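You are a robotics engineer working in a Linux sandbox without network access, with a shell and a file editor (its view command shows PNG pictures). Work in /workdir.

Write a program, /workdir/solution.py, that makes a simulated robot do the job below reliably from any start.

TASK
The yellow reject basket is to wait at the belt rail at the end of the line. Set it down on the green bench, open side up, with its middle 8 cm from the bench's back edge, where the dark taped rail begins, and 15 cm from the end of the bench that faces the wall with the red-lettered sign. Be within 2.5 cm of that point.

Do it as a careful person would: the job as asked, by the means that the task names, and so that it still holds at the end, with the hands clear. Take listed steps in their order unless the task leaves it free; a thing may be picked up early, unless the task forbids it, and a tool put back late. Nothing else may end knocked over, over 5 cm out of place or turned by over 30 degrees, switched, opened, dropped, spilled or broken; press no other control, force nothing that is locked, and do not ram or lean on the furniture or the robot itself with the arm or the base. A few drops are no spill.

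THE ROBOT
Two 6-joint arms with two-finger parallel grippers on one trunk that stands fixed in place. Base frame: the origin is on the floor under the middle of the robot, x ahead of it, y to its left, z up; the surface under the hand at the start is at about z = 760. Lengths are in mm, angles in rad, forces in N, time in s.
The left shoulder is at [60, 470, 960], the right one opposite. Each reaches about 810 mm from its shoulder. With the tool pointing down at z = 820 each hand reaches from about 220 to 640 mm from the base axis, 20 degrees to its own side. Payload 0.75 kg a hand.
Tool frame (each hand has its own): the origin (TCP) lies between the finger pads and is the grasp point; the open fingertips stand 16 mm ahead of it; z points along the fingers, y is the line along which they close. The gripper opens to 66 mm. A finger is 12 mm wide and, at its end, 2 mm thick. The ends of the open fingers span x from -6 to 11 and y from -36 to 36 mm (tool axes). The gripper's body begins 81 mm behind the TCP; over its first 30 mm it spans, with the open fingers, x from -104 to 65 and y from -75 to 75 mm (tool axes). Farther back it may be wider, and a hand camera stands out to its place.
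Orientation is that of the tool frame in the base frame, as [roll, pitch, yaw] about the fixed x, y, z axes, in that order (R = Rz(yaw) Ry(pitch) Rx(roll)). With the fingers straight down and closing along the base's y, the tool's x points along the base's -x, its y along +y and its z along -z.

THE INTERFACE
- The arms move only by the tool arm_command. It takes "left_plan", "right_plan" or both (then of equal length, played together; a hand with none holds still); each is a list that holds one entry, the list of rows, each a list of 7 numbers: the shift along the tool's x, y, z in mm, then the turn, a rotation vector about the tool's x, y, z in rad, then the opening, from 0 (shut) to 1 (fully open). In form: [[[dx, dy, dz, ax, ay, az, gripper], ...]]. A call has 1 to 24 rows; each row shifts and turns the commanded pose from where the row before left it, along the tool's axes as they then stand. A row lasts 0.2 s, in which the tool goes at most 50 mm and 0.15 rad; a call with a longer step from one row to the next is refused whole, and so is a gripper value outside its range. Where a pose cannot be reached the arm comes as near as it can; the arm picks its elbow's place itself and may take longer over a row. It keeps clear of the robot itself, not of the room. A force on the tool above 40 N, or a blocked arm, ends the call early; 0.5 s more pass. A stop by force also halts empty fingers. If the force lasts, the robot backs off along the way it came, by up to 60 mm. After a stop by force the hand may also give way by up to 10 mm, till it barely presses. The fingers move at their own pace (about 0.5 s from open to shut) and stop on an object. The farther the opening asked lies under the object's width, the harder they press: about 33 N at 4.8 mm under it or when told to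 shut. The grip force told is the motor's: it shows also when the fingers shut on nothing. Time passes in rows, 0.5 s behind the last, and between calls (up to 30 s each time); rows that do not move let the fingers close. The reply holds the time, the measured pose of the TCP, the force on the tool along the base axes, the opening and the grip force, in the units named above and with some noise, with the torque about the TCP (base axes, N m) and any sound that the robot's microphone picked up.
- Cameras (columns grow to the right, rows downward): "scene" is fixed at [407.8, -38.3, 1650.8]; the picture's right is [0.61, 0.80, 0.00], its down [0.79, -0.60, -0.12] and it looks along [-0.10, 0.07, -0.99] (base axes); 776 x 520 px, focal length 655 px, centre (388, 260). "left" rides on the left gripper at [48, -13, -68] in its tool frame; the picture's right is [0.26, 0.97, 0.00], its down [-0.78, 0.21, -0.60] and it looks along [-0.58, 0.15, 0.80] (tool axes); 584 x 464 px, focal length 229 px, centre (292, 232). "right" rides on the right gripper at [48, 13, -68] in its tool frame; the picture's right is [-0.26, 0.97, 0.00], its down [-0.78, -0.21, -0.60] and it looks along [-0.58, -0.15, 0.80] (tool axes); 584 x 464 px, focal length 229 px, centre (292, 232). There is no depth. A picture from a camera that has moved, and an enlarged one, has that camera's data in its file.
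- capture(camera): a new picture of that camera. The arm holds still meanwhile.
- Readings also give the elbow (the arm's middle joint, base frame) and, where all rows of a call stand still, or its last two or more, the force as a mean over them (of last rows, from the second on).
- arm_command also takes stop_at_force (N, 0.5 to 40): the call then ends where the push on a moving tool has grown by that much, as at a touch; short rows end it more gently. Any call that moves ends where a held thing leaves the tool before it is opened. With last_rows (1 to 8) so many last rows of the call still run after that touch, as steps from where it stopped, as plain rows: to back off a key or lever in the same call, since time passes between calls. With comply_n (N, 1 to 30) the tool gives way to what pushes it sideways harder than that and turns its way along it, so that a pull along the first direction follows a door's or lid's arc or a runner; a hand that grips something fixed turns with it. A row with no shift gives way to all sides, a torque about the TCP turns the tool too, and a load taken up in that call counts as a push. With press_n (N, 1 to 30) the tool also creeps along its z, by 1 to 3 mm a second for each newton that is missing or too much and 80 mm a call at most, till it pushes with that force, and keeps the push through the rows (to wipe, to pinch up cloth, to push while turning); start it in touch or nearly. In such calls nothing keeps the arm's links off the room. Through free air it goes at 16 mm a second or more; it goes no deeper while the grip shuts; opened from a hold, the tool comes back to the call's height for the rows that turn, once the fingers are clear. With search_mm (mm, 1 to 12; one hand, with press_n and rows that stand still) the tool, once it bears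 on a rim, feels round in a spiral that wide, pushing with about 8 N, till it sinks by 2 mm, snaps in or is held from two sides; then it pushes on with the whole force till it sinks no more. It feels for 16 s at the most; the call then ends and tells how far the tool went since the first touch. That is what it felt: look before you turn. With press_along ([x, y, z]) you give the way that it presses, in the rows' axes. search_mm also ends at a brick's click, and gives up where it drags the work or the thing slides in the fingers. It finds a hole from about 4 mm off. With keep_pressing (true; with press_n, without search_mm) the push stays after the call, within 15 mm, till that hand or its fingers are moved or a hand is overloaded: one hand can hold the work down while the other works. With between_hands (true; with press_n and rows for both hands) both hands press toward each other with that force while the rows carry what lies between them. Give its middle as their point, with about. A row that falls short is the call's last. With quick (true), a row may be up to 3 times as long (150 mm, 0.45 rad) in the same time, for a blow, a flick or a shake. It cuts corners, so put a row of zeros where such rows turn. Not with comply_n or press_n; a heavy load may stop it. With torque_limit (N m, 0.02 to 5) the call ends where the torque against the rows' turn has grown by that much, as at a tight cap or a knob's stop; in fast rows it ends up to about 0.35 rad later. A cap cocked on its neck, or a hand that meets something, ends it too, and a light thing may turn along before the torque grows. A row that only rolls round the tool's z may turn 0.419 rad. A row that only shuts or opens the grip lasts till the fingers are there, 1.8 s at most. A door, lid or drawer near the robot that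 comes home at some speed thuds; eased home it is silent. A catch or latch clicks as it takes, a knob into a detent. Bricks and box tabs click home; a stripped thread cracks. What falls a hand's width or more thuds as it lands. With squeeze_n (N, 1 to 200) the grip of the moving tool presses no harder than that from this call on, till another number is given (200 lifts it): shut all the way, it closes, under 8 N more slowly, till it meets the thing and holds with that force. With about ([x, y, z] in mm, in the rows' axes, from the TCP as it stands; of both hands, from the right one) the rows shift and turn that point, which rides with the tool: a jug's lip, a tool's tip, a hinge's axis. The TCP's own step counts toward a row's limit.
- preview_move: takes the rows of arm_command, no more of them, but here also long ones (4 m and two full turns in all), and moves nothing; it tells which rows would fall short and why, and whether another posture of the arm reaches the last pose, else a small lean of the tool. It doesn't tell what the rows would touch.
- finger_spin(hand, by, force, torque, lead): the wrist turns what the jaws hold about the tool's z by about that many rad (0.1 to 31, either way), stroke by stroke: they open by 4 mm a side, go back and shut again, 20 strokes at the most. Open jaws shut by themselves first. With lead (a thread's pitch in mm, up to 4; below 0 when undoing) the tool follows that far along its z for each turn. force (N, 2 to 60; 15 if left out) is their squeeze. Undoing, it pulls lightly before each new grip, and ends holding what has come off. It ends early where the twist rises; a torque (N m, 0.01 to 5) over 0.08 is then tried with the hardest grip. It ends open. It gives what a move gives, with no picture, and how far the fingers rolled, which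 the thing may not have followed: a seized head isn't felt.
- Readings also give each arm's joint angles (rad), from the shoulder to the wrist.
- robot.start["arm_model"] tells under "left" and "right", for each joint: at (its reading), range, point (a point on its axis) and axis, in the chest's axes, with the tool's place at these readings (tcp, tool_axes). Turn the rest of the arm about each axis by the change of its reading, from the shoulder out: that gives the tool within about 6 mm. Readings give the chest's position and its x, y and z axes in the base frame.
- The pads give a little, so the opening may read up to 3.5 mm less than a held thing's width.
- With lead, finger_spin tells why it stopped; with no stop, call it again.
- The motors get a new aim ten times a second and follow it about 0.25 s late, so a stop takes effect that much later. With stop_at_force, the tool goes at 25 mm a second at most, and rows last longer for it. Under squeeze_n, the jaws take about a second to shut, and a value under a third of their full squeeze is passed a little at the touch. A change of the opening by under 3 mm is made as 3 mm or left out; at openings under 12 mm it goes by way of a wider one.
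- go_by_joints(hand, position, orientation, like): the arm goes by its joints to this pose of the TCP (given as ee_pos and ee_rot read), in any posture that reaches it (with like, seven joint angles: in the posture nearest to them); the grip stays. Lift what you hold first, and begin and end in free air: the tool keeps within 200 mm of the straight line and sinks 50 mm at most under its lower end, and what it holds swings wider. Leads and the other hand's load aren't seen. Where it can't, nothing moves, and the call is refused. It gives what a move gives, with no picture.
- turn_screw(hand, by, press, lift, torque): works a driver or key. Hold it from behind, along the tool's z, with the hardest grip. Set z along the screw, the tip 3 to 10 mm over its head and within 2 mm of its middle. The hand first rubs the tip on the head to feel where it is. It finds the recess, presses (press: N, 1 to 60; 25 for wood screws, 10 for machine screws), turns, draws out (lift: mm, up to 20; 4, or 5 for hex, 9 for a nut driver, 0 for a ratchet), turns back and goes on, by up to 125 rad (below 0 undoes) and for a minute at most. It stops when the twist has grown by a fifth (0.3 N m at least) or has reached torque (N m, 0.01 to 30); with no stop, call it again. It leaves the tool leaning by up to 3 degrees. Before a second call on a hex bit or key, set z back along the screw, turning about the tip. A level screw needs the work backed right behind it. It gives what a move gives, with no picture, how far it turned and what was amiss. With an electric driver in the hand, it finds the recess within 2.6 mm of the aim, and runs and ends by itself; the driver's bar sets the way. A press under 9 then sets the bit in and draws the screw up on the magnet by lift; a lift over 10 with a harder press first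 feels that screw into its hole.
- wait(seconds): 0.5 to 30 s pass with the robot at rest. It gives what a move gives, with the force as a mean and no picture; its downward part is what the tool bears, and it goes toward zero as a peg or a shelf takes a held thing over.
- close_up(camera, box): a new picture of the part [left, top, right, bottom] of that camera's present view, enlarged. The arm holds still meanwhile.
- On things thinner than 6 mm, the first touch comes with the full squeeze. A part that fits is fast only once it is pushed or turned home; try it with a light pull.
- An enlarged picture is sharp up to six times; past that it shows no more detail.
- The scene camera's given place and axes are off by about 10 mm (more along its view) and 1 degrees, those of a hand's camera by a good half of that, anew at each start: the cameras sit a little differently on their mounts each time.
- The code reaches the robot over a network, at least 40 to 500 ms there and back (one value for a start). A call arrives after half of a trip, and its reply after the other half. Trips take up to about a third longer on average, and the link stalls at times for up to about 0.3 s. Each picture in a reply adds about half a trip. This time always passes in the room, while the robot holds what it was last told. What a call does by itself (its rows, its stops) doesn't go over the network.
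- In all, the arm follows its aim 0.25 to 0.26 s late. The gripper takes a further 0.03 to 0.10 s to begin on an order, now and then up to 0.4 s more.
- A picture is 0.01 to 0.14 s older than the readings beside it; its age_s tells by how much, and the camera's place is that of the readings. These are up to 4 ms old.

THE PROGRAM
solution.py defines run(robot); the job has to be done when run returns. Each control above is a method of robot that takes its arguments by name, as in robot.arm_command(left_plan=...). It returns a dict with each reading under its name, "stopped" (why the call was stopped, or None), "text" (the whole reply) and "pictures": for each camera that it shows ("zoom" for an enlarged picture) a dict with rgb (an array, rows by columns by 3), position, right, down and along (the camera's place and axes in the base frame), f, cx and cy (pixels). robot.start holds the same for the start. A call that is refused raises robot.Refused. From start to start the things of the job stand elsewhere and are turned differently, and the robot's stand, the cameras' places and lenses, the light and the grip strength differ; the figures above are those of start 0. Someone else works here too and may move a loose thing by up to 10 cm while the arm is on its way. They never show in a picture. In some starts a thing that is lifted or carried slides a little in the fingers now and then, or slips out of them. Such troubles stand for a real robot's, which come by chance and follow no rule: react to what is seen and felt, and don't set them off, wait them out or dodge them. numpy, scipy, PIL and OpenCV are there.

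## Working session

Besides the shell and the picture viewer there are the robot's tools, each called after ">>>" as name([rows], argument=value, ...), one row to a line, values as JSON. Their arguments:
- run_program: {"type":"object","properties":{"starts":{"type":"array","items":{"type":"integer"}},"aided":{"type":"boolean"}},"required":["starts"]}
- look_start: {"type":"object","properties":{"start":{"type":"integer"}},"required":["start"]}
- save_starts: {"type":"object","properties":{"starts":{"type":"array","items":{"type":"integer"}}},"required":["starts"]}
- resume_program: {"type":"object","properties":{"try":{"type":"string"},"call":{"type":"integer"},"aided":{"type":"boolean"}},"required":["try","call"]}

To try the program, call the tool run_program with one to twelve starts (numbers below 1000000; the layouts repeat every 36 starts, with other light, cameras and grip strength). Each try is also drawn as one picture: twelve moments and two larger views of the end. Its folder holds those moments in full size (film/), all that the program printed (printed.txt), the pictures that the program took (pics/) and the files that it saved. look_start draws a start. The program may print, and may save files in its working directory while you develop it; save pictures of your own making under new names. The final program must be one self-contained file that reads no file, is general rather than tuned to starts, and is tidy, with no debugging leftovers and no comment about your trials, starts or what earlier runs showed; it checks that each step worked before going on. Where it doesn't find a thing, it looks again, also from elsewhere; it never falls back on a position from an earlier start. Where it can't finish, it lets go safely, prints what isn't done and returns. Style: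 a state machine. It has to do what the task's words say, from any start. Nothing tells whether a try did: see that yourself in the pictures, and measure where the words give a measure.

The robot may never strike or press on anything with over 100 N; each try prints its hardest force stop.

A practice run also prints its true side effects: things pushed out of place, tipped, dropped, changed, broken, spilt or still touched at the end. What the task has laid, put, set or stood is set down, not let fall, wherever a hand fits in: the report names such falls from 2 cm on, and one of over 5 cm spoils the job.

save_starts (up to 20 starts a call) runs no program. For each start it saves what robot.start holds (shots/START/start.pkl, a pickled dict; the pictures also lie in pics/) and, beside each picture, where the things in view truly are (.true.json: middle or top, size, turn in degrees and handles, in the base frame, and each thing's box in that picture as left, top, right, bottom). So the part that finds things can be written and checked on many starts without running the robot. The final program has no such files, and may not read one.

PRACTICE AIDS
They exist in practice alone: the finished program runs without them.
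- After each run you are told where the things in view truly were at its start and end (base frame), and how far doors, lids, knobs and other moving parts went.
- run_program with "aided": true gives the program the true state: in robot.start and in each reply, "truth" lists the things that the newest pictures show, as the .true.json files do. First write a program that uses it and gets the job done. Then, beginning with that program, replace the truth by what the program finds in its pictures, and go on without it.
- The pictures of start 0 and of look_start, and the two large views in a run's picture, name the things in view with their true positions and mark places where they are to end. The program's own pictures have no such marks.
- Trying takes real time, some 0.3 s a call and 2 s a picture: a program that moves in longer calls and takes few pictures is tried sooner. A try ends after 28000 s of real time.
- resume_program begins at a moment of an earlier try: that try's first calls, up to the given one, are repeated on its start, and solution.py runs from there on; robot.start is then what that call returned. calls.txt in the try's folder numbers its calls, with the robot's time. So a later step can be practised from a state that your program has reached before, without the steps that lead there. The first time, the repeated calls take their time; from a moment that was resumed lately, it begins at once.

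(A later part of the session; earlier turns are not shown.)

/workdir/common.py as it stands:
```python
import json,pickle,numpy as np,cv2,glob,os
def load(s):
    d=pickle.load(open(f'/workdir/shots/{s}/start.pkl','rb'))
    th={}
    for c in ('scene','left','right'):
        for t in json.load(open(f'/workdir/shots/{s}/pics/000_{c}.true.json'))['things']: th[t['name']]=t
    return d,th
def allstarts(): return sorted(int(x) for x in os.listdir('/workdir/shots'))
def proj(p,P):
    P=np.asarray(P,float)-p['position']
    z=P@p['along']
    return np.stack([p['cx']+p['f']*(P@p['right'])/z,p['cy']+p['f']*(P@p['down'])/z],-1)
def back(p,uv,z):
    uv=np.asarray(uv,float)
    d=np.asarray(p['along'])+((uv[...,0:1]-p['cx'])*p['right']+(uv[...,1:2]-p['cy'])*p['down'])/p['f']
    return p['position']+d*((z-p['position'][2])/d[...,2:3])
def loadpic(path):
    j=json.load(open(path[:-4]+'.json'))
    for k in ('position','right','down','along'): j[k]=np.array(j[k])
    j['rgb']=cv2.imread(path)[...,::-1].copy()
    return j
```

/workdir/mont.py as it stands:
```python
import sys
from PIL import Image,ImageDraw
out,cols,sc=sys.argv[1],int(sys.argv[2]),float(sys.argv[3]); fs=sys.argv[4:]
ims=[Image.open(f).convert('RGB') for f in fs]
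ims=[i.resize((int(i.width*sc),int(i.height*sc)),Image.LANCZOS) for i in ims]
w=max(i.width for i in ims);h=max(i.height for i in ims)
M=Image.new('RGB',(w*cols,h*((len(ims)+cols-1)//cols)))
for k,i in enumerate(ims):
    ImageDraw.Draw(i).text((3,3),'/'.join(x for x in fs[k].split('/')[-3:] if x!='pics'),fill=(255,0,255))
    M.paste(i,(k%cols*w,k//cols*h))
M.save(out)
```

>>> run_program(starts=[0], aided=true)

```text
start 0: the program ran to its end; ended at 118 s after 87 calls; force stops 0; side effects: none; picture: runs/008_start0/film.png
truly, at the start (base frame, mm): yellow reject basket middle [445.0, 182.0, 790.0], turned -90.0 degrees; long green bench middle [374.0, 2199.0, 745.0], turned -90.0 degrees; wide red basket middle [370.0, 550.0, 791.0], turned -90.0 degrees
truly, at the end (base frame, mm): yellow reject basket middle [417.0, 147.0, 790.0], turned -83.0 degrees; long green bench middle [374.0, 2199.0, 745.0], turned -90.0 degrees; wide red basket middle [370.0, 550.0, 791.0], turned -90.0 degrees
.3] [413.0, 147.0, 830.0] -84.0 tilt 5
   settle 3 [2.5 0.8 0.3]
down [410.2 205.8 788.3] 5.5 [3.1, 6.2, 15.5] [417.0, 147.0, 791.0] -83.0 tilt 1
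away [402.  224.9 863.4] 45.6 [-0.9, -0.2, -8.1] [417.0, 147.0, 790.0] -83.0 tilt 0
left t 108.4 cmd [350. 380. 900.] err [ 1.4 -3.  -4.5] [-0.9  0.5 -0. ] F [11.7, -4.5, -3.0] [-0.15, -0.34, 0.08] gap 0.0 25.6 None
left t 109.8 cmd [350. 380. 830.] err [ 3.1 -1.8  5.7] [-1.1 -0.8 -0.1] F [3.1, -1.3, 6.3] [0.13, 0.25, -0.03] gap 0.0 25.6 None
left t 113.4 cmd [350. 380. 700.] err [ 4.2 -2.2 76.5] [-1.1 -0.9  0. ] F [4.8, -0.6, 6.2] [-0.05, 0.07, 0.03] gap 0.0 26.1 stopped in row 12 (left hand): the force on the tool changed by as much as was asked; the commanded pose now lies on the row's line, as far along as the tool got
-0.04]
right_finger_gap: 66.0
right_gripper_force: 0.1
right_joint angles: [-0.803, -0.391, 0.0, 1.911, 0.017, 1.63, -0.005]
right_elbow: [19.0, -427.9, 1260.0]
left joints allow a turn about the tool's z of: [3.316, -2.793]
chest position: [-0.5, -0.1, 960.1]
chest axes: [[1.0, 0.0, 0.0002], [0.0, 1.0, 0.0001], [-0.0002, -0.0001, 1.0]]
stopped in row 12 (left hand): the force on the tool changed by as much as was asked; the commanded pose now lies on the row's line, as far along as the tool got
left t 114.3 cmd [354.2 377.8 776.5] err [0. 0. 0.] [0. 0. 0.] F [4.5, -1.1, 5.4] [-0.05, 0.07, 0.04] gap 0.0 25.5 None
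left t 116.0 cmd [350. 380. 900.] err [-3.7  1.  -8.4] [ 0.1  1.2 -0. ] F [-0.6, -0.6, -9.4] [-0.15, -0.28, 0.04] gap 0.0 25.7 None
left t 117.4 cmd [350. 380. 830.] err [ 2.4 -0.9  6.4] [-0.4 -0.7  0. ] F [3.0, 0.4, 6.0] [0.11, 0.26, -0.07] gap 0.0 26.0 None
{'stopped': None, 'text': 'left hand would fall short: row 1 (row 1: joint 2 at its end (1 is at the shoulder); short by 196.0 mm and 0.0 rad; no clear posture reaches the last pose from here)', 'left hand would fall short': 'row 1 (row 1: joint 2 at its end (1 is at the shoulder); short by 196.0 mm and 0.0 rad; no clear posture reaches the last pose from here)', 'truth': [{'name': 'yellow reject basket', 'centre': [417.0, 147.0, 790.0], 'size': [142.0, 234.0, 60.0], 'yaw': -83.0, 'tilt': 0, 'foot_top_z': [760.0, 820.0]}, {'name': 'long green bench', 'centre': [374.0, 2199.0, 745.0], 'size': [4998.0, 348.0, 30.0], 'yaw': -90.0, 'tilt': 0, 'foot_top_z': [730.0, 760.0]}, {'name': 'wide red basket', 'centre': [370.0, 550.0, 791.0], 'size': [155.0, 245.0, 62.0], 'yaw': -90.0, 'tilt': 0, 'foot_top_z': [760.0, 822.0]}], 'pictures': {}}
```

```bash
cd /workdir; head -40 runs/008_start0/printed.txt | cut -c1-160; P=runs/008_start0/pics; python3 mont.py pics/z.png 3 0.9 $(ls $P/*.png | sed -n 4,6p)
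```

```text
lean 18 808
   settle 1 [ 0.3 -1.1 -1.4]
   settle 1 [ 0.7 -0.7  0.6]
at grasp [445.7 245.  808.6] 46.1 [-2.0, 2.9, 4.6] [445.0, 182.0, 790.0] -90.0 tilt 0
shut [445.6 245.  808.3] 7.7 [-6.9, 3.5, 4.2] [445.0, 181.0, 791.0] -90.0 tilt 1
   settle 1 [-0.7 -0.1 -0.3]
lifted [434.3 235.6 852.7] 7.4 [3.5, 0.4, -8.6] [435.0, 173.0, 834.0] -88.0 tilt 3
   settle 1 [ 1.1 -0.4  1.3]
down [436.1 235.3 809.3] 7.7 [-1.4, 1.2, 7.2] [438.0, 172.0, 792.0] -88.0 tilt 1
away [430.3 263.6 881.7] 46.6 [-1.3, -1.4, -8.9] [438.0, 173.0, 790.0] -88.0 tilt 0
lean 18 798
   settle 1 [ 0.2 -0.4 -0.3]
   settle 1 [-0.4  0.2 -0.1]
at grasp [435.5 233.6 797.9] 46.6 [-11.2, 6.0, 4.6] [438.0, 173.0, 790.0] -88.0 tilt 0
shut [435.8 233.  797.8] 5.5 [-12.1, 6.3, 5.6] [438.0, 172.0, 790.0] -87.0 tilt 0
   settle 1 [-1.5  0.2 -0.4]
lifted [424.4 223.6 842.6] 5.5 [-0.6, 1.4, -9.8] [428.0, 163.0, 835.0] -86.0 tilt 1
   settle 1 [ 1.1 -1.2  1.3]
down [427.  222.2 799.3] 5.5 [1.1, -1.5, 5.7] [430.0, 161.0, 792.0] -87.0 tilt 1
away [420.  250.9 870.9] 46.8 [-1.4, -0.2, -9.3] [430.0, 162.0, 790.0] -87.0 tilt 0
lean 12 798
   settle 1 [ 1.2 -1.2 -0.6]
   settle 1 [ 0.2 -0.1 -1.2]
at grasp [426.9 224.2 796.8] 46.8 [-3.2, 1.5, 3.7] [430.0, 162.0, 790.0] -87.0 tilt 0
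shut [426.3 223.3 796.3] 7.4 [0.4, 1.8, 7.1] [430.0, 162.0, 790.0] -87.0 tilt 0
   settle 1 [ 0.2 -0.6  1.4]
lifted [416.9 213.7 844.4] 5.0 [5.2, -2.1, -7.8] [422.0, 154.0, 833.0] -86.0 tilt 6
   settle 3 [ 1.4  0.5 -0.3]
down [418.1 214.8 797.7] 6.5 [10.7, 1.4, 11.5] [423.0, 154.0, 792.0] -85.0 tilt 2
away [411.6 234.  873.5] 46.3 [-1.2, 0.2, -8.7] [423.0, 155.0, 790.0] -85.0 tilt 0
lean 12 788
   settle 1 [ 0.3 -0.9 -0.5]
   settle 1 [-0.2  0.2 -0.4]
at grasp [417.5 215.2 787.6] 46.3 [-10.4, 7.1, 4.4] [423.0, 155.0, 790.0] -85.0 tilt 0
shut [418.8 213.6 787.7] 6.0 [-4.3, 3.8, 6.7] [424.0, 154.0, 790.0] -85.0 tilt 0
   settle 1 [-0.6  0.3 -1. ]
lifted [407.1 205.3 832. ] 3.4 [-0.7, 1.1, -9.3] [413.0, 147.0, 830.0] -84.0 tilt 5
   settle 3 [2.5 0.8 0.3]
down [410.2 205.8 788.3] 5.5 [3.1, 6.2, 15.5] [417.0, 147.0, 791.0] -83.0 tilt 1
away [402.  224.9 863.4] 45.6 [-0.9, -0.2, -8.1] [417.0, 147.0, 790.0] -83.0 tilt 0
```

View /workdir/pics/z.png

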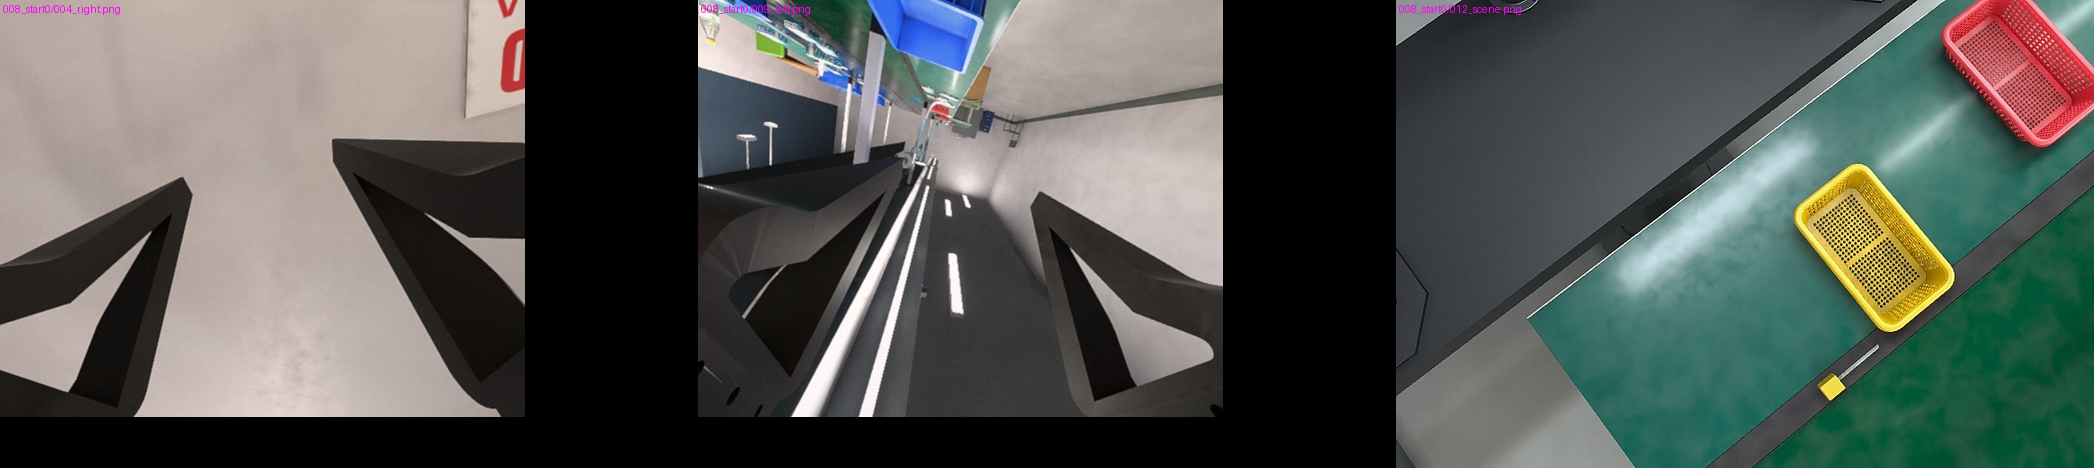

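```bash
cd /workdir; python3 - <<'E'
from common import *
def onwall(p,uv,y=-1100):
    uv=np.asarray(uv,float)
    d=p['along']+((uv[...,0:1]-p['cx'])*p['right']+(uv[...,1:2]-p['cy'])*p['down'])/p['f']
    return (p['position']+d*((y-p['position'][1])/d[...,1:2])).round()
p=loadpic('runs/004_start0/pics/006_right.png');print(p['position'],onwall(p,np.array([[367,120],[456,99],[380,135],[447,120]])/.9))
p=loadpic('runs/008_start0/pics/004_right.png');print(p['position'],onwall(p,np.array([[465,117],[500,90]])/.9))
p=loadpic('runs/008_start0/pics/009_left.png');print(back(p,np.array([[960-698,70],[885-698,28]])/.9,860),back(p,np.array([[875-698,35]])/.9,760))
for s in (0,16,33):
    d,th=load(s);p=d['pictures']['right'];cv2.imwrite(f'pics/r{s}.png',p['rgb'][...,::-1])
d,th=load(0);p=d['pictures']['right'];print(back(p,[[30,0],[165,210],[300,410]],0))
E
```

```text
[ 358.7 -439.6 1155.5] [[  629. -1100.   911.]
 [  874. -1100.   916.]
 [  655. -1100.   966.]
 [  837. -1100.   970.]]
[ 292.  -612.3 1071.7] [[  666. -1100.  1142.]
 [  726. -1100.  1109.]]
[[ 288.7990056  1446.62215298  860.        ]
 [ 506.13440435 1307.22628321  860.        ]] [[ 682.75094214 1755.69589494  760.        ]]
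[[  -63.63064779  -985.33706875     0.        ]
 [  773.84695733 -1011.27293921     0.        ]
 [ 3985.90953701 -1025.62795351     0.        ]]
```

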